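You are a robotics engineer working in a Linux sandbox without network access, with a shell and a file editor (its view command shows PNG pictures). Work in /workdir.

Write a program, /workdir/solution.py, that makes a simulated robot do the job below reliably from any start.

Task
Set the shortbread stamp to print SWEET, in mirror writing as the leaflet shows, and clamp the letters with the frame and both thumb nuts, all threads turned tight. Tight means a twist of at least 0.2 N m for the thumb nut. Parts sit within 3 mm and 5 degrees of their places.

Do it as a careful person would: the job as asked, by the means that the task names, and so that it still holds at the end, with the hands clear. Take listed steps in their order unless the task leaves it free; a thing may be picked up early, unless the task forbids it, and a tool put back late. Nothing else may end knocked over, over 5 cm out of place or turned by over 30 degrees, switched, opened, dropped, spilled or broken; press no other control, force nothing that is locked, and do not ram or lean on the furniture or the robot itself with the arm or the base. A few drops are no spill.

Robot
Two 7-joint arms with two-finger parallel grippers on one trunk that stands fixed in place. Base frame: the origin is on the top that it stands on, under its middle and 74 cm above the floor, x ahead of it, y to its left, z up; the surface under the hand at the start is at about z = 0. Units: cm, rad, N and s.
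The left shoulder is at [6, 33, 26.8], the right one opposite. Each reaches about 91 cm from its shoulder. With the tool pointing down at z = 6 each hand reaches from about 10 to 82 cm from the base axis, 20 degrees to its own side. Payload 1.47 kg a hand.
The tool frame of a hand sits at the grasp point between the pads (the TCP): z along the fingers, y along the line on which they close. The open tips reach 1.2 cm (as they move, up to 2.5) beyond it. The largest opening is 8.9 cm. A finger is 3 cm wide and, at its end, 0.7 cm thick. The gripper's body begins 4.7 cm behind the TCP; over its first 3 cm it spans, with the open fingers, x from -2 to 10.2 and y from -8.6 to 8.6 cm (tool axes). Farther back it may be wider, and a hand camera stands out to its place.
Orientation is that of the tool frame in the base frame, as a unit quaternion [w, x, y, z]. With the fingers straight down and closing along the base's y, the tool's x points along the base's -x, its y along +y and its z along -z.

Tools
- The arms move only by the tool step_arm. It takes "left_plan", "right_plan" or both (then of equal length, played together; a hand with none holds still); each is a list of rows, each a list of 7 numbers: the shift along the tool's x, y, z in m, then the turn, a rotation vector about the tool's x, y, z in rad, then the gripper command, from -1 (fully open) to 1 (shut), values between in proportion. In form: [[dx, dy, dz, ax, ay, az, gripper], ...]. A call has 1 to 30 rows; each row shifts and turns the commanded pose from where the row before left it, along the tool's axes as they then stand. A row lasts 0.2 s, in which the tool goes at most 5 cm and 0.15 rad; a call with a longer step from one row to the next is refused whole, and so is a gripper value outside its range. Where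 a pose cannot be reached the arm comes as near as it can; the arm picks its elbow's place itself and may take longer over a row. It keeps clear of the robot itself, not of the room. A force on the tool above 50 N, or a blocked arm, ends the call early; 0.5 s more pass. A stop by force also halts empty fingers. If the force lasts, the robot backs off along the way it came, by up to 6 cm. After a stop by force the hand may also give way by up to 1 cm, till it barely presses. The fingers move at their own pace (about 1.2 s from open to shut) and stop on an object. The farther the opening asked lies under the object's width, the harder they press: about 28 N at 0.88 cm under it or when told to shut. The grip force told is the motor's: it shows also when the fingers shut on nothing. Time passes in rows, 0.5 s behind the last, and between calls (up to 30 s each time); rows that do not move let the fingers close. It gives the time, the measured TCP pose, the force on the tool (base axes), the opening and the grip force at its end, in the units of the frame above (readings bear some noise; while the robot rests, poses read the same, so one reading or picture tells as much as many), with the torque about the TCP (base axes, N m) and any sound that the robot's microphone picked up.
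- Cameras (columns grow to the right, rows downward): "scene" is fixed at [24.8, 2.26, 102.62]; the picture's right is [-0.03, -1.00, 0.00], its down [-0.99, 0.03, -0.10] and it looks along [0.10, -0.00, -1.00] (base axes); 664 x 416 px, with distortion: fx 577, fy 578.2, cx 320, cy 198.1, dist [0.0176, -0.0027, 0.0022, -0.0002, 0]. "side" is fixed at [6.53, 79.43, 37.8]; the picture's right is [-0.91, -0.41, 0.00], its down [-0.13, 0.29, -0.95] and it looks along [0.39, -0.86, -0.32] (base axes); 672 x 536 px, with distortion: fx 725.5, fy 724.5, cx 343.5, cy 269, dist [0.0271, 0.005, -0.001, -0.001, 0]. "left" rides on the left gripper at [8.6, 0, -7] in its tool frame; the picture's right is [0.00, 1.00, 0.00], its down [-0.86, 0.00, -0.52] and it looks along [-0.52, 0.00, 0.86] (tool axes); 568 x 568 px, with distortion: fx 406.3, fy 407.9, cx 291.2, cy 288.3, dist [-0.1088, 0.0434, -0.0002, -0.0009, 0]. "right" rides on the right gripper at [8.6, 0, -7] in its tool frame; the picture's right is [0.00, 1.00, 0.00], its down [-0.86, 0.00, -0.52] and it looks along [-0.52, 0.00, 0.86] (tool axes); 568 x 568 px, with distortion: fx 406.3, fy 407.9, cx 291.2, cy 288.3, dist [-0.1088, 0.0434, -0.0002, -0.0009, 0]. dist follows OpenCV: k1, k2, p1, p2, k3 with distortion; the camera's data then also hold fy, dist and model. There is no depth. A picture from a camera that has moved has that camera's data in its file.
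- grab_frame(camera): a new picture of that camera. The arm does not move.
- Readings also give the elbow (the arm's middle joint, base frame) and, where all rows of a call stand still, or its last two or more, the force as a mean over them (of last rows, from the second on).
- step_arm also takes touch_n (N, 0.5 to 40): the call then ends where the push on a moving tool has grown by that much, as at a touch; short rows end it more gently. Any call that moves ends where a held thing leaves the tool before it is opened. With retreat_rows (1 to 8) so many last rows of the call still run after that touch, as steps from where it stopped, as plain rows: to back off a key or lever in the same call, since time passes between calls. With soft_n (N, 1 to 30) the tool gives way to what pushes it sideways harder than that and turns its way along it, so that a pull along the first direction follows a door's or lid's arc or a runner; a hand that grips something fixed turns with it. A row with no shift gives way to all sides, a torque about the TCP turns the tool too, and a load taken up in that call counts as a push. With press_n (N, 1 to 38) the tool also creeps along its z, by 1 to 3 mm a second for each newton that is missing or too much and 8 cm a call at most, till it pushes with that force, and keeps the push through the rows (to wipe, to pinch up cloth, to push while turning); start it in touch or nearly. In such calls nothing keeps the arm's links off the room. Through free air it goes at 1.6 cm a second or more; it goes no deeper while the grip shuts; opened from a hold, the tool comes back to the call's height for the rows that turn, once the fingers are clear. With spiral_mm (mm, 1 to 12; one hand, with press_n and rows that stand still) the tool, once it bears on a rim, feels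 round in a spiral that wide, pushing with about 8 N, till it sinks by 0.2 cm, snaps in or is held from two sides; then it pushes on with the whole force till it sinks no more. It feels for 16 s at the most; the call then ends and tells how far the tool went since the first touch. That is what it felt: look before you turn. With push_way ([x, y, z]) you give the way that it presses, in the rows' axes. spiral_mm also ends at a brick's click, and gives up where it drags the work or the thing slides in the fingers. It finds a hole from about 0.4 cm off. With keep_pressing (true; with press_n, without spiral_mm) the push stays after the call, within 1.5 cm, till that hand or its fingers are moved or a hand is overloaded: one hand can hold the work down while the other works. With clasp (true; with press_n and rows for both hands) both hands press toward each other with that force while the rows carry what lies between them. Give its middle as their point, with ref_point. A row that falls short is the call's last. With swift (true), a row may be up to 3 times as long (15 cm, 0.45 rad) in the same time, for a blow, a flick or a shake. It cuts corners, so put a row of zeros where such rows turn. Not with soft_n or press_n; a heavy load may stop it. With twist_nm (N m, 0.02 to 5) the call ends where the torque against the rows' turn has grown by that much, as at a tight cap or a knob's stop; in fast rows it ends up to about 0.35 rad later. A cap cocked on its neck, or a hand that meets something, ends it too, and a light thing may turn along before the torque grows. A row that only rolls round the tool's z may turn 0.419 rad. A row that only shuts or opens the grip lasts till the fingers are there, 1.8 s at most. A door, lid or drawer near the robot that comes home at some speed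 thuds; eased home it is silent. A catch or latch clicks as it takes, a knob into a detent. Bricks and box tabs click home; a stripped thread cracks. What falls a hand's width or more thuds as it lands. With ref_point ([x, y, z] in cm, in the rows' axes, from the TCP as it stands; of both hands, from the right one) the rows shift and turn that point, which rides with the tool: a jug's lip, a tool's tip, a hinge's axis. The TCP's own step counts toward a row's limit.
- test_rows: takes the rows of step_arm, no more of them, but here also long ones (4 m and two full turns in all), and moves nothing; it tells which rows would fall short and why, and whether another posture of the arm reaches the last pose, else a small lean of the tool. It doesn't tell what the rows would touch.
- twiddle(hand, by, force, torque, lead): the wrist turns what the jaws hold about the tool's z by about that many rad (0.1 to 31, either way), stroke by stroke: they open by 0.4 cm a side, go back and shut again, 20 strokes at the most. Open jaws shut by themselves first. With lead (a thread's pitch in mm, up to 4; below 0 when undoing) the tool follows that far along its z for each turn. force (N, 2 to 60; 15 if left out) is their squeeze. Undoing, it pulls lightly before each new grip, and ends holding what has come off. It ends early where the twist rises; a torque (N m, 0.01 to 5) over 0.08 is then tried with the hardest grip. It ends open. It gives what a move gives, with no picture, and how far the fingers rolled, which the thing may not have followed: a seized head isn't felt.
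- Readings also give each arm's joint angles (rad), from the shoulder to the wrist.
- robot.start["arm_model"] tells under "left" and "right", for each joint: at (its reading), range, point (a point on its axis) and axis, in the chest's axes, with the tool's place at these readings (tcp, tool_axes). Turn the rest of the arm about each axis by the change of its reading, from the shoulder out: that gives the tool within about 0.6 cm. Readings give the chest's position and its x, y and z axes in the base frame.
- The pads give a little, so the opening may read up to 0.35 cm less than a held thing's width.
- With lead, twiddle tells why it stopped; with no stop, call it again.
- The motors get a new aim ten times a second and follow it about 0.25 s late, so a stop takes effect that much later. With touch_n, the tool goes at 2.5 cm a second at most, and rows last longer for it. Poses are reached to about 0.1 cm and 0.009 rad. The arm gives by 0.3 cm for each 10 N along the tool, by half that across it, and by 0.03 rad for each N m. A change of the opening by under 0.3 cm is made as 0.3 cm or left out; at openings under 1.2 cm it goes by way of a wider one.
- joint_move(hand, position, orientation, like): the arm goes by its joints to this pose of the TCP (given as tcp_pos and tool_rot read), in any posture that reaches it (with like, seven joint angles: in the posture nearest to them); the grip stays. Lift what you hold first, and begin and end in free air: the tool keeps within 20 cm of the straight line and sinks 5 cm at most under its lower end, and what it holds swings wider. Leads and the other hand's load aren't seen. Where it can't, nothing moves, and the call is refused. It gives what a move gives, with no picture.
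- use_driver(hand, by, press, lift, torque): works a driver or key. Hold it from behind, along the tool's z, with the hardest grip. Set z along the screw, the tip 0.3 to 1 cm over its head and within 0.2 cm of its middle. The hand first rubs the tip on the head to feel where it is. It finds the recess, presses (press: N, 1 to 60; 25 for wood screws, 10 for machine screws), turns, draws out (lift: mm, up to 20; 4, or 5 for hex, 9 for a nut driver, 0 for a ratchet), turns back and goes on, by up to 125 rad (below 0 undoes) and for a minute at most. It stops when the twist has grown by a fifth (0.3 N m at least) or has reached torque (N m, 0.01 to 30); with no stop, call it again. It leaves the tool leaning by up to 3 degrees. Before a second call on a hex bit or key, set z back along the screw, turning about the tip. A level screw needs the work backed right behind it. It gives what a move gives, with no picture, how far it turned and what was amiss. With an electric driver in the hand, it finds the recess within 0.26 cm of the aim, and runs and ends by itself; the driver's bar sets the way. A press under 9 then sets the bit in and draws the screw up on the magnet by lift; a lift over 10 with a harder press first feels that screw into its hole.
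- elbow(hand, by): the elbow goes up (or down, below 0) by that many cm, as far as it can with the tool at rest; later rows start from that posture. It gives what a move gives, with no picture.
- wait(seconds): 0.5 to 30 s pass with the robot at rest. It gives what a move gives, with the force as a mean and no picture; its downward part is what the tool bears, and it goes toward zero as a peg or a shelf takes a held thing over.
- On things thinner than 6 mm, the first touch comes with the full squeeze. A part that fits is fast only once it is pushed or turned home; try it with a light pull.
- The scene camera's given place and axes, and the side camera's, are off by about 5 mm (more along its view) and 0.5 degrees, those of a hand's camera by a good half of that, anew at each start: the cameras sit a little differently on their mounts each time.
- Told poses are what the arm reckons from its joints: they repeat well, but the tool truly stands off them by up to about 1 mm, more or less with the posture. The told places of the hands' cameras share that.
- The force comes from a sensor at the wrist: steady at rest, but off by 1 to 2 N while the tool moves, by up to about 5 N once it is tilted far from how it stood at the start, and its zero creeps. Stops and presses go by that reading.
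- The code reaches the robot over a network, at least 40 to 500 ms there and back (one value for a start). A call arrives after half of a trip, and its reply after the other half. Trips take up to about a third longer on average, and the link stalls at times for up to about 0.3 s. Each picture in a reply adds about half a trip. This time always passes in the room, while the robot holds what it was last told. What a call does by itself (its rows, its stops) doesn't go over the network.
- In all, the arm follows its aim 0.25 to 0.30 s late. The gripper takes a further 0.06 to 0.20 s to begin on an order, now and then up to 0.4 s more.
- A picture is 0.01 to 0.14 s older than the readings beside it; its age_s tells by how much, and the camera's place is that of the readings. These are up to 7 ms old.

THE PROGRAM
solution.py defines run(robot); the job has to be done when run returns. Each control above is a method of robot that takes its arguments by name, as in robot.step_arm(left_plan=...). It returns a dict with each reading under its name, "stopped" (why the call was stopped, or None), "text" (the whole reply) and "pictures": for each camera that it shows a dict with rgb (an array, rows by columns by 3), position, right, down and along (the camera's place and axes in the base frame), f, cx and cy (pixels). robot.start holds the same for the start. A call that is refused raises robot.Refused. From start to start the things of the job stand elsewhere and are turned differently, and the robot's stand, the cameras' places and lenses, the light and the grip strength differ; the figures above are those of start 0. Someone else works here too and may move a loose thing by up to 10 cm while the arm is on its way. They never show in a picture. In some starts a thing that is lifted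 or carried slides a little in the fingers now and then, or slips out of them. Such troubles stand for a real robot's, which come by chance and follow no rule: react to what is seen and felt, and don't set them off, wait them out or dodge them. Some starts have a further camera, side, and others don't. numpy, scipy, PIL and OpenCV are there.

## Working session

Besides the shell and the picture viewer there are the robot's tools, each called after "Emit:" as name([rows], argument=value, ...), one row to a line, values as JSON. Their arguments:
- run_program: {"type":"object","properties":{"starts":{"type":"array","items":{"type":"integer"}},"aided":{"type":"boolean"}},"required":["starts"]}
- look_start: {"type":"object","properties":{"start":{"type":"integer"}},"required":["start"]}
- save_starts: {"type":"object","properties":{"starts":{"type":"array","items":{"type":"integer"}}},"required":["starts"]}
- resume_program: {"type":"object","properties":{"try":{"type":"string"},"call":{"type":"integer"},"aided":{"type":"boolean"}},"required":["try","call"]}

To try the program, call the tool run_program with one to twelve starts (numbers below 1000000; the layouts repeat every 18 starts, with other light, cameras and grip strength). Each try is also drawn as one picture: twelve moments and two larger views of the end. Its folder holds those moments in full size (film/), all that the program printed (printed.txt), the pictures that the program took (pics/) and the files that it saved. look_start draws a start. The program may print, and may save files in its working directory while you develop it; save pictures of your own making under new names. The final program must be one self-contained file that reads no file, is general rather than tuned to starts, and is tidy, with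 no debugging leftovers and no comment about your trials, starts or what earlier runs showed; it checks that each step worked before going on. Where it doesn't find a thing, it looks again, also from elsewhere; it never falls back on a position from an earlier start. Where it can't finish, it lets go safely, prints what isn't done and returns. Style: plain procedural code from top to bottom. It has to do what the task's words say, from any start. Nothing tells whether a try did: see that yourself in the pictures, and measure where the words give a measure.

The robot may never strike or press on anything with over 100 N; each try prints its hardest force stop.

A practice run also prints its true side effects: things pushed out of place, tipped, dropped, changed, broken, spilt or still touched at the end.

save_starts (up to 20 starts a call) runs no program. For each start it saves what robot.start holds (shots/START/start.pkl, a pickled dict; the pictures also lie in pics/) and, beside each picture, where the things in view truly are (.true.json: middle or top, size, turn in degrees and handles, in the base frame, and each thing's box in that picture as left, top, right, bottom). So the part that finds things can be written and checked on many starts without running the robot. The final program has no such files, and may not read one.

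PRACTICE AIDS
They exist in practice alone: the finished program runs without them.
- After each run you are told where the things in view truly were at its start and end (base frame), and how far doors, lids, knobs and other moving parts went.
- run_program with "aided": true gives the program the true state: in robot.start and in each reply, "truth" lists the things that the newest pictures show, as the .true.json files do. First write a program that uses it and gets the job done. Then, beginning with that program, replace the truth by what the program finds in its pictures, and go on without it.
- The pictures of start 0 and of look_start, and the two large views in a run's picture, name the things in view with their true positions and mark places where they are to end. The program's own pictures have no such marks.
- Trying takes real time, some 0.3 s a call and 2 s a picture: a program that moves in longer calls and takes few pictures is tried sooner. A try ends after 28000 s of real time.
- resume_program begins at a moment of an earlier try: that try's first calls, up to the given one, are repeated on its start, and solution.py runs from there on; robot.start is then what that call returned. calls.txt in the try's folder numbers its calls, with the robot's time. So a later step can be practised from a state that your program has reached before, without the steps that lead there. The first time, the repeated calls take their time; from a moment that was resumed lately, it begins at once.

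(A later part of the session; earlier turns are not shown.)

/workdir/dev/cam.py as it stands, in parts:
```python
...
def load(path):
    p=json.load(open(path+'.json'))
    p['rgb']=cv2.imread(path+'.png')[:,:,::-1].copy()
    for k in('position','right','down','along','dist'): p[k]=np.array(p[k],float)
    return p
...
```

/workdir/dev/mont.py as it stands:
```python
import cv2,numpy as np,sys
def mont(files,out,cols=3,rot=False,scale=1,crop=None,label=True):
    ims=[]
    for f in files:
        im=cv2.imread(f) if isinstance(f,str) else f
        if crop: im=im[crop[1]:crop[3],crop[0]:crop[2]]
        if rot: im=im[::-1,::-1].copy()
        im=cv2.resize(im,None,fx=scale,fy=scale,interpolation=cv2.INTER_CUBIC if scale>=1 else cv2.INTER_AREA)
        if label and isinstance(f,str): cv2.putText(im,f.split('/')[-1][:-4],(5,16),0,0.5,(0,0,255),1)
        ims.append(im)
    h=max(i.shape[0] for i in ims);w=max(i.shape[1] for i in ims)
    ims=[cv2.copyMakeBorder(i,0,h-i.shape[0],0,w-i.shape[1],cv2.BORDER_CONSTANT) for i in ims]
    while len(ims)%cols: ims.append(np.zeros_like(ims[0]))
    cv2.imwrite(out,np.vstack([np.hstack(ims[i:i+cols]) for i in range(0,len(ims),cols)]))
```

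View /workdir/dev/m1.png

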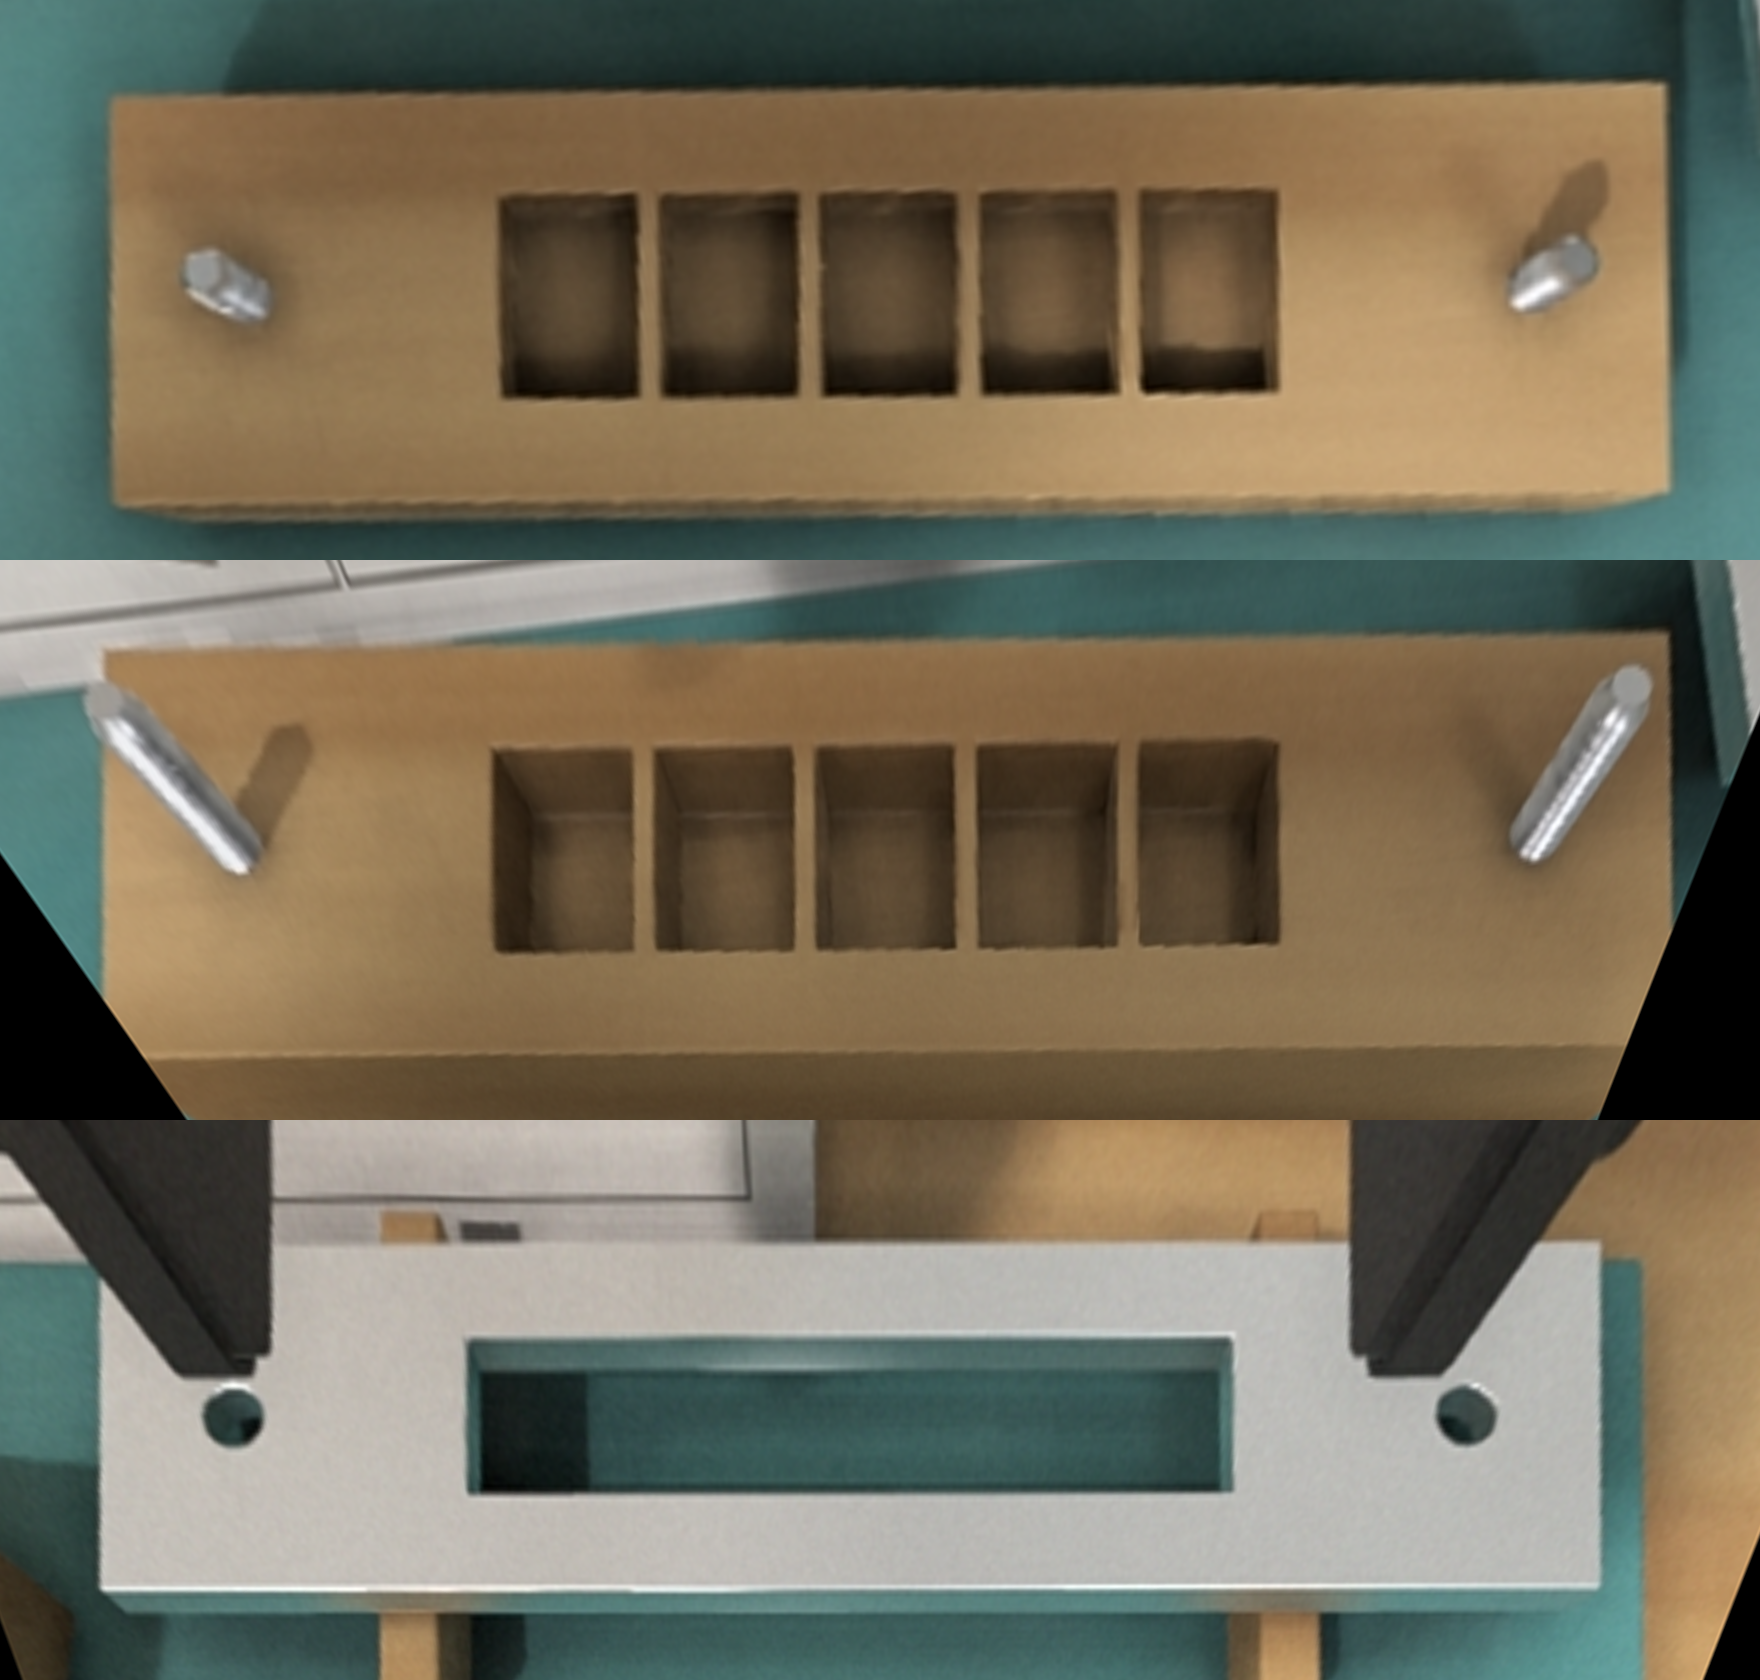

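View /workdir/dev/m2.png

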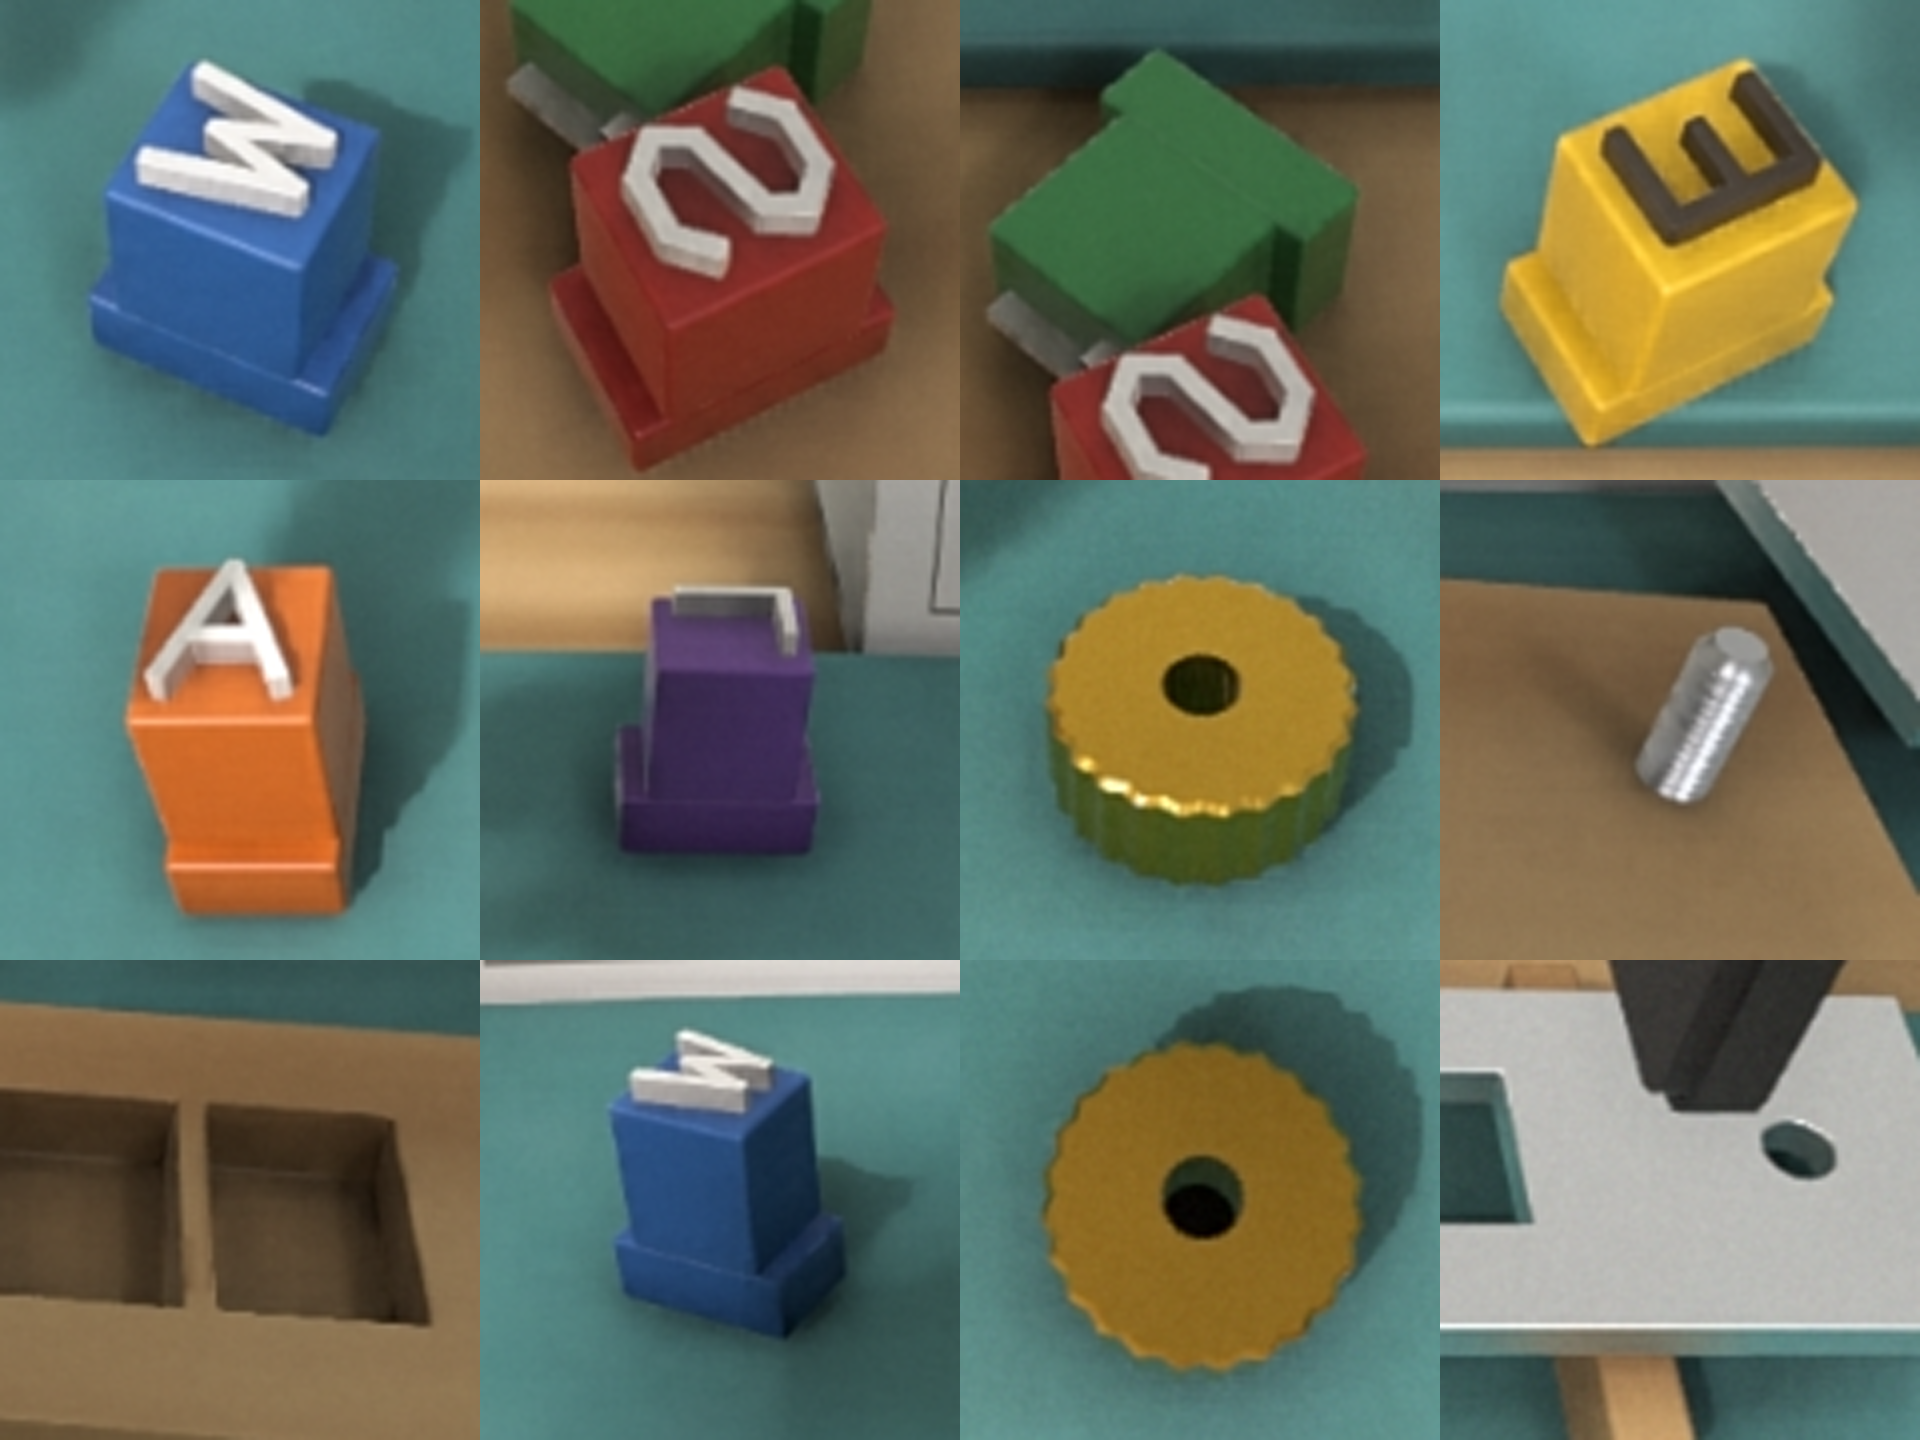

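```bash
cd /workdir && cat > dev/base0.py <<'E'
import numpy as np, pickle, time, cv2
from scipy.spatial.transform import Rotation as Rot

def Rq(q): return Rot.from_quat([q[1],q[2],q[3],q[0]]).as_matrix()
def down(yaw=0,pitch=0,roll=0):
    return Rot.from_euler('z',yaw).as_matrix()@np.diag([-1.,1,-1])@Rot.from_euler('y',pitch).as_matrix()@Rot.from_euler('x',roll).as_matrix()
S={'g':{'left':-1,'right':-1},'cmd':{},'pics':[]}
def init(robot):
    S['robot']=robot; S['s']=robot.start
    for h in('left','right'): S['cmd'][h]=(np.array(robot.start[h+'_tcp_pos']),Rq(robot.start[h+'_tool_rot']))
def show(h,tag=''):
    s=S['s'];p,R=S['cmd'][h]
    known=('clock','left_','right_','chest','left joints','right joints')
    extra=[l for l in s['text'].split('\n') if not l.startswith(known)]
    print(tag,h,'t',s['clock'],'p',s[h+'_tcp_pos'],'err',np.round(np.array(s[h+'_tcp_pos'])-p,2),np.round(Rot.from_matrix(Rq(s[h+'_tool_rot'])@R.T).as_rotvec(),3),'F',s[h+'_wrist_force'],s[h+'_ft_torque'],'gap',s[h+'_finger_gap'],s[h+'_grasp_force'],'q',np.round(s[h+'_joint angles'],2).tolist(),s['stopped'] or '',extra or '')
def go(h,p=None,R=None,g=None,step=3,still=0,tag='',turn=None,**kw):
    p0,R0=S['cmd'][h]
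    p=p0 if p is None else np.array(p,float); R=R0 if R is None else R
    if g is not None:S['g'][h]=g
    g=S['g'][h]
    rv=Rot.from_matrix(R0.T@R).as_rotvec()
    n=int(max(1,np.ceil(np.linalg.norm(p-p0)/step),np.ceil(np.linalg.norm(rv)/0.13)))
    rows=[];Rc=R0
    for i in range(n):
        rows.append(list(Rc.T@(p-p0)/n/100)+list(rv/n)+[g]); Rc=Rc@Rot.from_rotvec(rv/n).as_matrix()
    rows+=[[0]*6+[g]]*still
    for i in range(0,len(rows),30):
        S['s']=S['robot'].step_arm(**{h+'_plan':rows[i:i+30]},**kw)
        if S['s']['stopped']:break
    S['cmd'][h]=(p,R)
    show(h,tag)
    if S['s']['stopped']: S['cmd'][h]=(np.array(S['s'][h+'_tcp_pos']),R)
    return S['s']
def wait(h,t=0.5):
    S['s']=S['robot'].wait(seconds=t); show(h,'  wait')
def grab(c,tag=''):
    r=S['robot'].grab_frame(camera=c); p=r['pictures'][c]; p['tag']=tag; p['cam']=c
    p['read']={k:v for k,v in S['s'].items() if k not in('pictures','text')}; p['truth']=r.get('truth')
    S['pics'].append(p); return p
def save(): pickle.dump(S['pics'],open('pics.pkl','wb'))
E
cat dev/base0.py - > solution.py <<'E'
def run(robot):
    init(robot)
    go('right',[30,-25,12],down()); wait('right'); wait('right'); wait('right',2)
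    go('left',[25,22,8],down()); wait('left'); wait('left')
    for g in (-1,-0.5,0,0.3,0.5,0.6,1):
        go('left',g=g,tag='grip %s'%g); wait('left'); grab('left','fing %s'%g)
        go('left',[25,22,3.5])
        go('left',[25,22,0.5],step=0.1,touch_n=2,tag='touch'); wait('left')
        go('left',[25,22,8]); wait('left')
    # look at the left gripper with the right camera
    go('left',[30,8,14],down(1.5708),g=0.4)
    go('right',[30,-12,14],down(1.5708,0.9)); wait('right'); grab('right','grip a'); grab('side','grip a')
    go('left',g=-1); grab('right','grip b')
    go('left',[30,8,14],down(0),g=0.4); wait('left'); grab('right','grip c'); grab('side','grip c')
    go('right',[30,-25,20],down())
    print(robot.test_rows(left_plan=[[0,0,0,0,0,2.0,0]])['text'])
    print(robot.test_rows(left_plan=[[0,0,0,0,0,-2.0,0]]))
    save()
E
```

```text
(no output)
```

Emit:
run_program(starts=[2], aided=true)

```text
start 2: the program ran to its end; ended at 105 s after 77 calls; force stops 0; side effects: none; picture: runs/004_start2/film.png
truly, at the start (base frame, cm): stamp block middle [42.3, 10.0, 2.8], turned -90.0 degrees; red letter tile middle [31.3, 11.3, 1.4], turned 121.0 degrees; blue letter tile middle [35.8, 29.3, 1.4], turned -16.0 degrees; yellow letter tile middle [44.4, 35.5, 2.2], turned 6.0 degrees; yellow letter tile middle [51.0, 37.8, 2.2], turned -110.0 degrees; green letter tile middle [46.0, 48.2, 1.4], turned -89.0 degrees; letter frame middle [49.5, -11.5, 2.3], turned -90.0 degrees; thumb nut middle [41.8, -4.5, 1.4], turned -115.0 degrees; thumb nut middle [38.4, -24.2, 1.0], turned 22.0 degrees; orange letter tile middle [40.8, 39.0, 2.2], turned -90.0 degrees; purple letter tile middle [49.3, 33.5, 2.2], turned 0.0 degrees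; stamp leaflet middle [62.9, 10.0, 13.3], turned -90.0 degrees; teal work board middle [45.3, 10.0, 1.0], turned -90.0 degrees
truly, at the end (base frame, cm): stamp block middle [42.3, 10.0, 2.8], turned -90.0 degrees; red letter tile middle [31.3, 11.3, 1.4], turned 121.0 degrees; blue letter tile middle [35.8, 29.3, 1.4], turned -16.0 degrees; yellow letter tile middle [44.4, 35.5, 2.2], turned 6.0 degrees; yellow letter tile middle [51.0, 37.8, 2.2], turned -110.0 degrees; green letter tile middle [46.0, 48.2, 1.4], turned -89.0 degrees; letter frame middle [49.5, -11.5, 2.3], turned -90.0 degrees; thumb nut middle [41.8, -4.5, 1.4], turned -115.0 degrees; thumb nut middle [38.4, -24.2, 1.0], turned 22.0 degrees; teal work board middle [45.3, 10.0, 1.0], turned -90.0 degrees; stamp leaflet middle [62.9, 10.0, 13.3], turned -90.0 degrees; purple letter tile middle [49.3, 33.5, 2.2], turned 0.0 degrees; orange letter tile middle [40.8, 39.0, 2.2], turned -90.0 degrees
[0.2, -0.3, -0.1] [0.03, 0.03, 0.0] gap 2.64 0.1 q [1.28, -0.32, -0.48, 2.61, -0.2, 0.83, -2.18]  
  wait left t 101.1 p [30.01, 8.07, 13.97] err [ 0.01  0.07 -0.03] [ 0.    -0.002  0.   ] F [0.2, -0.3, -0.3] [0.04, 0.03, 0.0] gap 2.64 0.1 q [1.28, -0.32, -0.48, 2.61, -0.2, 0.83, -2.18]  
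 right t 105.0 p [24.57, -27.99, 16.7] err [-5.43 -2.99 -3.3 ] [ 0.169 -0.177 -0.357] F [0.3, 0.4, 0.1] [-0.05, 0.04, -0.01] gap 8.87 0.0 q [0.78, -1.67, -0.62, 3.1, -0.66, 1.46, -2.02]  
left hand would fall short: row 1 (row 1: joint 2, 7 at its end (1 is at the shoulder); short by 0.1 cm and 0.209 rad; another posture of the arm reaches the last pose)
{'stopped': None, 'text': 'every row is in reach', 'every row is in reach': '', 'truth': [{'name': 'stamp block', 'centre': [42.3, 10.0, 2.8], 'size': [19.0, 5.0, 3.9], 'yaw': -90.0, 'tilt': 0, 'foot_top_z': [0.8, 4.7]}, {'name': 'red letter tile', 'centre': [31.3, 11.3, 1.4], 'size': [1.6, 2.4, 2.8], 'yaw': 121.0, 'tilt': 0, 'foot_top_z': [0.0, 2.8]}, {'name': 'blue letter tile', 'centre': [35.8, 29.3, 1.4], 'size': [1.6, 2.4, 2.8], 'yaw': -16.0, 'tilt': 0, 'foot_top_z': [0.0, 2.8]}, {'name': 'yellow letter tile', 'centre': [44.4, 35.5, 2.2], 'size': [1.6, 2.4, 2.8], 'yaw': 6.0, 'tilt': 0, 'foot_top_z': [0.8, 3.6]}, {'name': 'yellow letter tile', 'centre': [51.0, 37.8, 2.2], 'size': [1.6, 2.4, 2.8], 'yaw': -110.0, 'tilt': 0, 'foot_top_z': [0.8, 3.6]}, {'name': 'green letter tile', 'centre': [46.0, 48.2, 1.4], 'size': [1.6, 2.4, 2.8], 'yaw': -89.0, 'tilt': 0, 'foot_top_z': [0.0, 2.8]}, {'name': 'letter frame', 'centre': [49.5, -11.5, 2.3], 'size': [19.0, 4.4, 0.5], 'yaw': -90.0, 'tilt': 0, 'foot_top_z': [2.0, 2.5]}, {'name': 'thumb nut', 'centre': [41.8, -4.5, 1.4], 'size': [2.6, 2.4, 1.1], 'yaw': -115.0, 'tilt': 0, 'foot_top_z': [0.8, 1.9]}, {'name': 'thumb nut', 'centre': [38.4, -24.2, 1.0], 'size': [2.6, 2.4, 1.1], 'yaw': 22.0, 'tilt': 20, 'foot_top_z': [-0.1, 2.0]}, {'name': 'teal work board', 'centre': [45.3, 10.0, 1.0], 'size': [66.0, 16.0, 2.0], 'yaw': -90.0, 'tilt': 0, 'foot_top_z': [0.0, 2.0]}, {'name': 'stamp leaflet',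 'centre': [62.9, 10.0, 13.3], 'size': [42.0, 19.3, 26.5], 'yaw': -90.0, 'tilt': 0, 'foot_top_z': [0.0, 26.5]}, {'name': 'purple letter tile', 'centre': [49.3, 33.5, 2.2], 'size': [1.6, 2.4, 2.8], 'yaw': 0.0, 'tilt': 0, 'foot_top_z': [0.8, 3.6]}, {'name': 'orange letter tile', 'centre': [40.8, 39.0, 2.2], 'size': [1.6, 2.4, 2.8], 'yaw': -90.0, 'tilt': 0, 'foot_top_z': [0.8, 3.6]}], 'pictures': {}}
```

```bash
cd /workdir && head -7 runs/004_start2/printed.txt | cut -c1-110; grep -A1 -E "^(touch|grip)" runs/004_start2/printed.txt | grep -v '^--' | sed -E 's/ q \[[^]]*\]//; s/err \[[^]]*\] \[[^]]*\]//' | cut -c1-220; tail -10 runs/004_start2/printed.txt | head -7 | cut -c1-300
python3 -c "
import sys;sys.path.insert(0,'dev')
from mont import mont
import pickle
P=pickle.load(open('runs/004_start2/pics.pkl','rb'))
mont([P[i]['rgb'][:,:,::-1] for i in (2,4,6,7,8,9,10,11)],'dev/m1.png',cols=4,scale=0.72)
"
```

```text
 right t 2.5 p [30.03, -25.03, 11.96] err [ 0.03 -0.03 -0.04] [ 0.004 -0.002 -0.002] F [0.0, -0.1, 0.2] [0.02,
  wait right t 3.6 p [30.05, -25.0, 11.98] err [ 0.05  0.   -0.02] [ 0.002  0.    -0.002] F [0.1, -0.2, 0.4] [
  wait right t 4.8 p [30.05, -25.0, 11.98] err [ 0.05  0.   -0.02] [ 0.002 -0.002 -0.002] F [0.1, 0.0, 0.2] [0
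  wait right t 7.4 p [30.05, -25.0, 11.98] err [ 0.05  0.   -0.02] [ 0.002 -0.002 -0.002] F [0.2, 0.0, 0.0] [0
 left t 9.9 p [24.99, 22.0, 7.99] err [-0.01  0.   -0.01] [0.002 0.    0.   ] F [0.0, 0.0, 0.0] [0.0, 0.01, 0.
  wait left t 11.0 p [25.02, 22.01, 8.03] err [0.02 0.01 0.03] [-0.002  0.     0.   ] F [0.2, 0.0, -0.1] [0.01
  wait left t 12.1 p [25.02, 22.02, 8.02] err [0.02 0.02 0.02] [0. 0. 0.] F [0.3, 0.1, -0.1] [0.0, 0.05, 0.0] 
grip -1 left t 13.0 p [25.02, 22.02, 8.02]  F [0.3, -0.1, 0.0] [0.02, 0.05, 0.0] gap 8.87 0.1  
  wait left t 14.1 p [25.02, 22.02, 8.02]  F [0.0, -0.1, -0.1] [0.02, 0.01, 0.0] gap 8.87 0.0  
touch left t 21.1 p [25.04, 21.99, 1.23]  F [0.4, -0.4, 0.6] [0.05, 0.02, -0.01] gap 8.87 0.1 stopped in row 25 (left hand): the force on the tool changed by as much as was asked; the commanded pose now lies on the row's
  wait left t 22.2 p [25.03, 21.99, 1.23]  F [0.5, -0.2, 0.5] [0.02, 0.06, -0.01] gap 8.87 0.1  
grip -0.5 left t 26.2 p [25.0, 22.01, 7.99]  F [-0.1, 0.2, 0.0] [-0.04, -0.02, 0.0] gap 6.67 0.1  
  wait left t 27.3 p [25.0, 22.0, 7.99]  F [-0.2, 0.2, 0.2] [-0.03, -0.02, 0.0] gap 6.67 0.0  
touch left t 32.8 p [25.03, 22.02, 1.98]  F [0.3, -0.1, 0.8] [0.0, 0.02, -0.01] gap 6.67 0.0 stopped in row 18 (left hand): the force on the tool changed by as much as was asked; the commanded pose now lies on the row's 
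  wait left t 33.9 p [25.03, 22.02, 1.98]  F [0.2, 0.1, 0.7] [-0.04, 0.02, -0.01] gap 6.67 0.1  
grip 0 left t 37.6 p [24.93, 22.03, 7.96]  F [0.0, -0.1, -0.2] [0.01, 0.0, -0.01] gap 4.5 0.1  
  wait left t 38.7 p [24.93, 22.03, 7.96]  F [0.1, -0.2, -0.1] [0.02, 0.02, -0.01] gap 4.5 0.0  
touch left t 43.4 p [25.01, 21.94, 2.38]  F [0.3, -0.2, 0.8] [-0.01, -0.01, -0.01] gap 4.5 0.0 stopped in row 14 (left hand): the force on the tool changed by as much as was asked; the commanded pose now lies on the row'
  wait left t 44.5 p [25.01, 21.95, 2.38]  F [0.3, 0.1, 0.5] [-0.03, 0.05, 0.0] gap 4.5 0.1  
grip 0.3 left t 48.0 p [24.95, 22.01, 7.98]  F [0.2, 0.0, 0.2] [-0.01, 0.03, -0.01] gap 3.07 0.1  
  wait left t 49.1 p [24.94, 22.01, 7.98]  F [0.0, 0.0, 0.2] [-0.01, 0.01, -0.01] gap 3.07 0.0  
touch left t 53.5 p [24.97, 22.0, 2.5]  F [-0.1, 0.0, 0.6] [0.01, 0.0, 0.0] gap 3.07 0.1 stopped in row 12 (left hand): the force on the tool changed by as much as was asked; the commanded pose now lies on the row's line
  wait left t 54.6 p [24.98, 21.99, 2.5]  F [0.0, -0.3, 0.3] [0.02, 0.0, 0.0] gap 3.07 0.0  
grip 0.5 left t 57.9 p [24.94, 22.05, 7.99]  F [-0.2, -0.2, -0.5] [0.01, -0.02, -0.01] gap 2.2 0.1  
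  wait left t 59.0 p [24.95, 22.05, 7.99]  F [0.2, -0.4, -0.2] [0.04, 0.03, -0.01] gap 2.2 0.1  
touch left t 63.3 p [24.97, 22.02, 2.53]  F [-0.2, -0.1, 0.3] [0.01, -0.03, 0.0] gap 2.2 0.0 stopped in row 12 (left hand): the force on the tool changed by as much as was asked; the commanded pose now lies on the row's 
  wait left t 64.4 p [24.97, 22.02, 2.52]  F [-0.5, -0.2, 0.5] [0.02, -0.07, 0.0] gap 2.2 0.0  
grip 0.6 left t 67.7 p [24.99, 22.05, 8.02]  F [0.5, -0.2, -0.1] [0.02, 0.08, -0.01] gap 1.8 0.1  
  wait left t 68.8 p [24.99, 22.05, 8.02]  F [0.3, -0.1, 0.1] [0.01, 0.05, -0.01] gap 1.8 0.1  
touch left t 73.1 p [25.02, 22.0, 2.54]  F [0.2, -0.3, 0.3] [0.04, 0.03, 0.0] gap 1.8 0.1 stopped in row 12 (left hand): the force on the tool changed by as much as was asked; the commanded pose now lies on the row's lin
  wait left t 74.2 p [25.02, 22.01, 2.54]  F [0.0, -0.2, 0.2] [0.01, 0.0, 0.0] gap 1.8 0.2  
grip 1 left t 77.8 p [24.98, 22.01, 7.96]  F [-0.2, -0.2, -0.1] [0.01, -0.04, -0.01] gap 0.0 22.9  
  wait left t 78.9 p [24.98, 22.01, 7.96]  F [-0.2, -0.3, 0.0] [0.04, -0.03, -0.01] gap 0.0 22.9  
touch left t 83.4 p [24.99, 21.97, 2.45]  F [-0.5, 0.0, 1.1] [-0.04, -0.05, 0.01] gap 0.0 22.5 stopped in row 13 (left hand): the force on the tool changed by as much as was asked; the commanded pose now lies on the row'
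  wait left t 84.5 p [24.98, 21.98, 2.45]  F [0.0, 0.0, 0.1] [-0.02, -0.01, 0.0] gap 0.0 22.7  
  wait left t 86.8 p [25.01, 22.06, 8.0] err [0.01 0.06 0.  ] [0. 0. 0.] F [0.2, -0.1, -0.1] [0.01, 0.03, 0.0] gap 0.0 22.9 q [1.0, -0.78, -0.65, 3.06, -0.6, 0.85, -2.21]  
 left t 90.0 p [29.99, 8.05, 13.98] err [-0.01  0.05 -0.02] [ 0.003  0.003 -0.   ] F [0.2, -0.1, 0.2] [0.0, 0.03, 0.0] gap 2.67 0.1 q [1.04, -0.29, -0.24, 2.61, -0.09, 0.83, -0.7]  
 right t 93.3 p [30.07, -15.22, 13.49] err [ 0.07 -3.22 -0.51] [ 0.174 -0.17  -0.356] F [1.0, 0.6, 0.3] [-0.04, 0.11, -0.08] gap 8.87 0.1 q [2.74, -0.34, -1.8, 2.25, -0.53, 1.57, -3.04]  ['right hand out of reach, approached as far as the arm can: row 11 (row 11: the arm would meet the other arm; sh
  wait right t 94.4 p [30.05, -15.24, 13.49] err [ 0.05 -3.24 -0.51] [ 0.174 -0.172 -0.359] F [1.2, 0.4, 0.6] [0.02, 0.12, -0.1] gap 8.87 0.2 q [2.73, -0.34, -1.79, 2.25, -0.53, 1.57, -3.04]  
 left t 96.5 p [30.01, 8.04, 13.98] err [ 0.01  0.04 -0.02] [ 0.001  0.001 -0.001] F [0.0, -0.1, 0.2] [0.01, 0.01, 0.0] gap 8.83 0.0 q [1.04, -0.29, -0.24, 2.61, -0.09, 0.83, -0.7]  
 left t 100.0 p [30.02, 8.06, 13.98] err [ 0.02  0.06 -0.02] [-0.002 -0.002 -0.004] F [0.2, -0.3, -0.1] [0.03, 0.03, 0.0] gap 2.64 0.1 q [1.28, -0.32, -0.48, 2.61, -0.2, 0.83, -2.18]  
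  wait left t 101.1 p [30.01, 8.07, 13.97] err [ 0.01  0.07 -0.03] [ 0.    -0.002  0.   ] F [0.2, -0.3, -0.3] [0.04, 0.03, 0.0] gap 2.64 0.1 q [1.28, -0.32, -0.48, 2.61, -0.2, 0.83, -2.18]  
```

View /workdir/dev/m1.png

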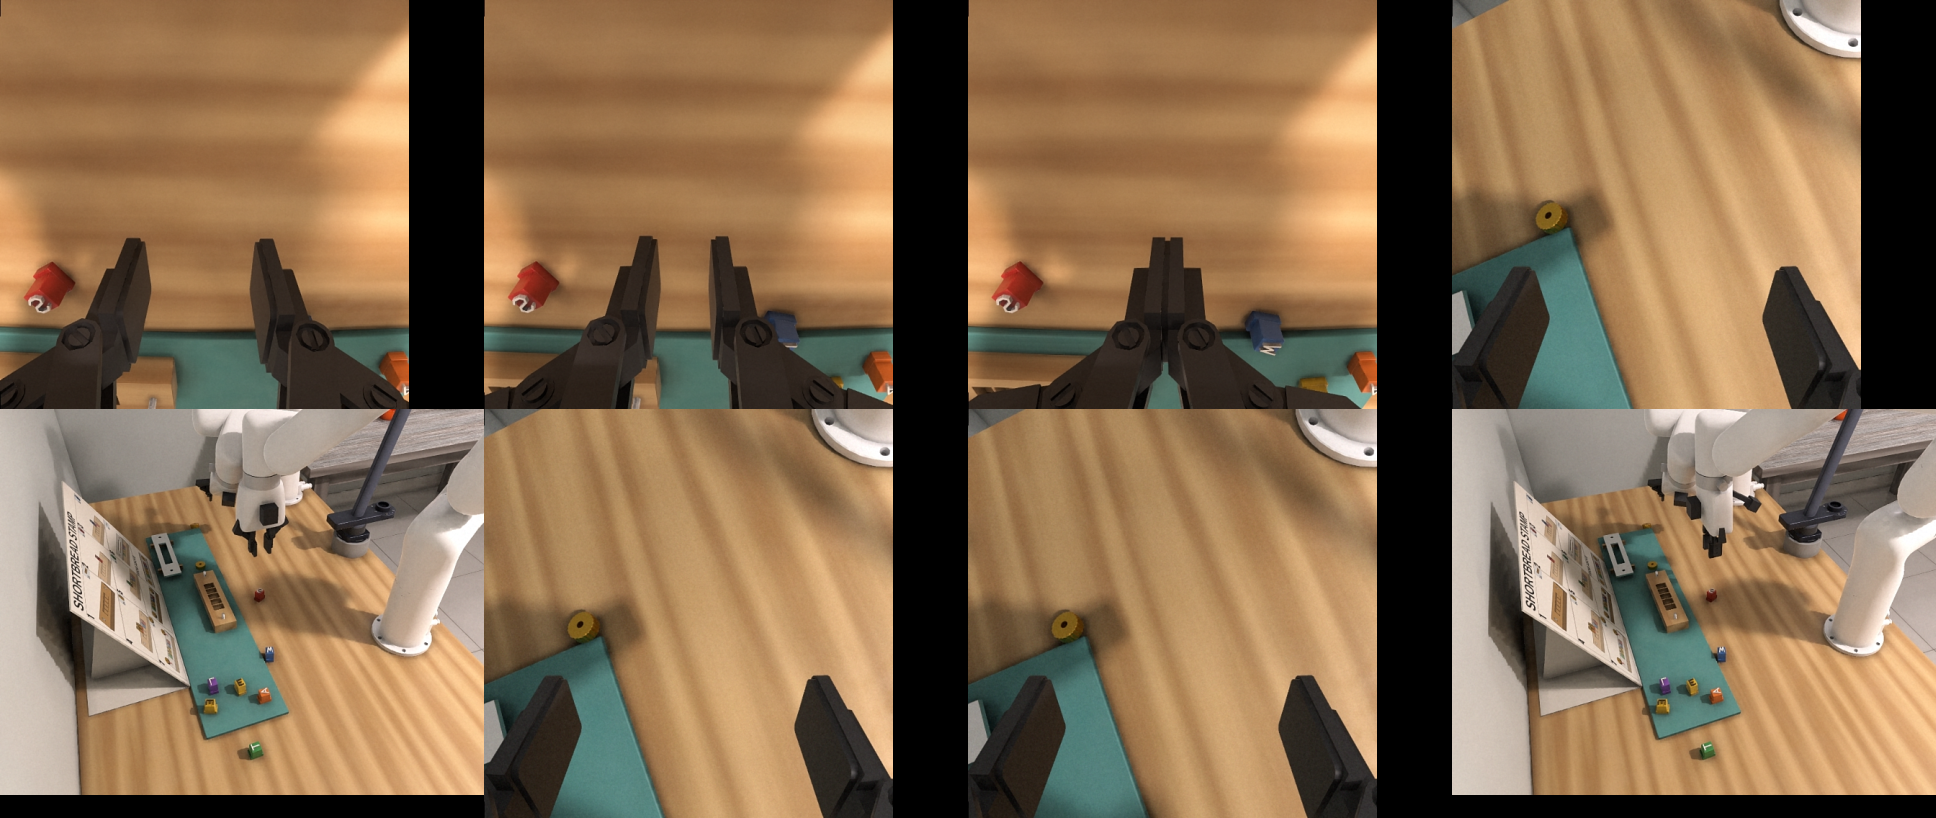

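```bash
cd /workdir && grep -m1 ^touch runs/004_start2/printed.txt | cut -c200-900; cat > dev/kin0.py <<'E'

def rod(v): return cv2.Rodrigues(np.asarray(v,float))[0]
def fk(h,q):
    m=S['model'][h]; R=np.eye(3); t=np.array(S['chest']); P=[];A=[]
    for i in range(7):
        p=np.array(m['point'][i]);a=np.array(m['axis'][i])
        P.append(R@p+t);A.append(R@a)
        Ri=rod(a*(q[i]-m['at'][i])); t=t+R@(p-Ri@p); R=R@Ri
    return R@np.array(m['tcp'])+t,R@np.array(m['tool_axes']).T,np.array(P),np.array(A)
def ik(h,p,R):
    m=S['model'][h]; lim=np.array(m['range']); sh=np.array(m['point'][0])
    az=np.arctan2(p[1]-sh[1],p[0]-sh[0])
    q=np.array([az*m['axis'][0][2],0,0,2.2,0,0.94,0.])
    for it in range(60):
        pc,Rc,P,A=fk(h,q)
        e=np.r_[(p-pc)/30,cv2.Rodrigues(R@Rc.T)[0].ravel()]
        if it==0: q[6]+=e[3:]@A[6]; continue
        J=np.vstack([np.cross(A,pc-P).T/30,A.T]); J[:,2]=0
        d=J.T@np.linalg.solve(J@J.T+1e-4*np.eye(6),e)
        q+=d/max(1,np.abs(d).max()/0.3); q[6]=(q[6]+np.pi)%(2*np.pi)-np.pi
        q[:6]=np.clip(q[:6],lim[:6,0],lim[:6,1])
        if np.linalg.norm(e)<1e-3: return q
    return None
def jm(h,p,R,tag=''):
    S['model']=S['robot'].start['arm_model'];S['chest']=S['robot'].start['chest position']
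    p=np.array(p,float);q=ik(h,p,R)
    if q is None: print('no ik',tag); return False
    x,y,z,w=Rot.from_matrix(R).as_quat(); t=S['s']['clock']
    try: S['s']=S['robot'].joint_move(hand=h,position=list(p),orientation=[w,x,y,z],like=list(np.clip(q,-3.05,3.15)))
    except S['robot'].Refused as e: print('refused',tag,e); return False
    S['cmd'][h]=(p,R); print('dt',round(S['s']['clock']-t,1),'dq',np.round(q-S['s'][h+'_joint angles'],2).tolist(),end=' ');show(h,tag); return True
def viewpose(target,yaw,pitch,dist):
    R=down(yaw,pitch); along=R@np.array([-0.518,0,0.855]); return np.array(target)-dist*along-R@np.array([8.6,0,-7]),R
E
cat dev/base0.py dev/kin0.py - > solution.py <<'E'
def run(robot):
    init(robot)
    jm('right',[30,-35,20],down())
    for yaw,pitch,dist in ((0,0,30),(0,0.45,26),(1.57,0.1,26),(-1.57,0.1,26),(3.0,0.45,30),(0.7,-0.2,24),(-0.7,0,20)):
        if jm('left',*viewpose([42.3,10,3],yaw,pitch,dist)): wait('left'); grab('left','block')
    for t in ([31.3,11.3,2],[35.8,29.3,2],[43,37,3],[46,48.2,2]):
        for yaw,pitch,dist in ((0,0.45,17),(1.57,0,18.5),(-2,0,18.5)):
            if jm('left',*viewpose(t,yaw,pitch,dist+4)):
                go('left',*viewpose(t,yaw,pitch,dist),still=2); grab('left','tile'); go('left',*viewpose(t,yaw,pitch,dist+4))
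    jm('left',[30,40,20],down())
    for yaw,pitch,dist in ((0,0,30),(0,0.45,26),(1.57,0.1,26),(-1.57,0.1,26),(3.0,0.5,34),(0.7,-0.2,24),(-0.7,0,20)):
        if jm('right',*viewpose([47,-10,2],yaw,pitch,dist)): wait('right'); grab('right','frame')
    jm('left',[34,14,20],down(1.5708)); go('left',g=0.4)
    jm('right',*viewpose([34,14,26],1.5708,-1.026,34)); wait('right'); grab('right','grip a')
    go('left',g=-0.4); grab('right','grip b')
    go('left',R=down(0),g=0.4); wait('left'); grab('right','grip c')
    save()
    print('\n'*2000)
E
```

```text
 row 25 (left hand): the force on the tool changed by as much as was asked; the commanded pose now lies on the row's line, as far along as the tool got ["stopped in row 25 (left hand): the force on the tool changed by as much as was asked; the commanded pose now lies on the row's line, as far along as the tool got"]
```

Emit:
run_program(starts=[2], aided=true)

```text
start 2: the program ran to its end; ended at 188 s after 102 calls; force stops 0; side effects: none; picture: runs/005_start2/film.png
truly, at the start (base frame, cm): stamp block middle [42.3, 10.0, 2.8], turned -90.0 degrees; red letter tile middle [31.3, 11.3, 1.4], turned 121.0 degrees; blue letter tile middle [35.8, 29.3, 1.4], turned -16.0 degrees; yellow letter tile middle [44.4, 35.5, 2.2], turned 6.0 degrees; yellow letter tile middle [51.0, 37.8, 2.2], turned -110.0 degrees; green letter tile middle [46.0, 48.2, 1.4], turned -89.0 degrees; letter frame middle [49.5, -11.5, 2.3], turned -90.0 degrees; thumb nut middle [41.8, -4.5, 1.4], turned -115.0 degrees; thumb nut middle [38.4, -24.2, 1.0], turned 22.0 degrees; orange letter tile middle [40.8, 39.0, 2.2], turned -90.0 degrees; purple letter tile middle [49.3, 33.5, 2.2], turned 0.0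 degrees; stamp leaflet middle [62.9, 10.0, 13.3], turned -90.0 degrees; teal work board middle [45.3, 10.0, 1.0], turned -90.0 degrees
truly, at the end (base frame, cm): stamp block middle [42.3, 10.0, 2.8], turned -90.0 degrees; red letter tile middle [24.0, 4.6, 1.4], turned 122.0 degrees; blue letter tile middle [35.8, 29.3, 1.4], turned -16.0 degrees; yellow letter tile middle [44.4, 35.5, 2.2], turned 6.0 degrees; yellow letter tile middle [51.0, 37.8, 2.2], turned -110.0 degrees; green letter tile middle [46.0, 48.2, 1.4], turned -89.0 degrees; letter frame middle [49.5, -11.5, 2.3], turned -90.0 degrees; thumb nut middle [41.8, -4.5, 1.4], turned -115.0 degrees; thumb nut middle [38.4, -24.2, 1.0], turned 22.0 degrees; teal work board middle [45.3, 10.0, 1.0], turned -90.0 degrees; purple letter tile middle [49.3, 33.5, 2.2], turned 0.0 degrees; stamp leaflet middle [62.9, 10.0, 13.3], turned -90.0 degrees; orange letter tile middle [40.8, 39.0, 2.2], turned -90.0 degrees
] [0.003 0.    0.001] F [0.4, -0.1, 0.3] [0.0, 0.06, 0.0] gap 6.23 0.0 q [0.61, -0.42, -0.01, 2.53, -0.01, 1.03, -0.97]  
 left t 186.7 p [34.0, 14.01, 19.97] err [ 0.    0.01 -0.03] [0.002 0.002 0.   ] F [-0.1, -0.3, -0.4] [0.03, -0.03, 0.0] gap 2.64 0.0 q [0.87, -0.43, -0.25, 2.53, -0.12, 1.03, -2.44]  
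  wait left t 187.9 p [33.99, 14.01, 19.96] err [-0.01  0.01 -0.04] [0.002 0.002 0.002] F [-0.1, -0.2, -0.3] [0.01, -0.02, 0.0] gap 2.64 0.0 q [0.87, -0.43, -0.25, 2.53, -0.12, 1.03, -2.44]
```

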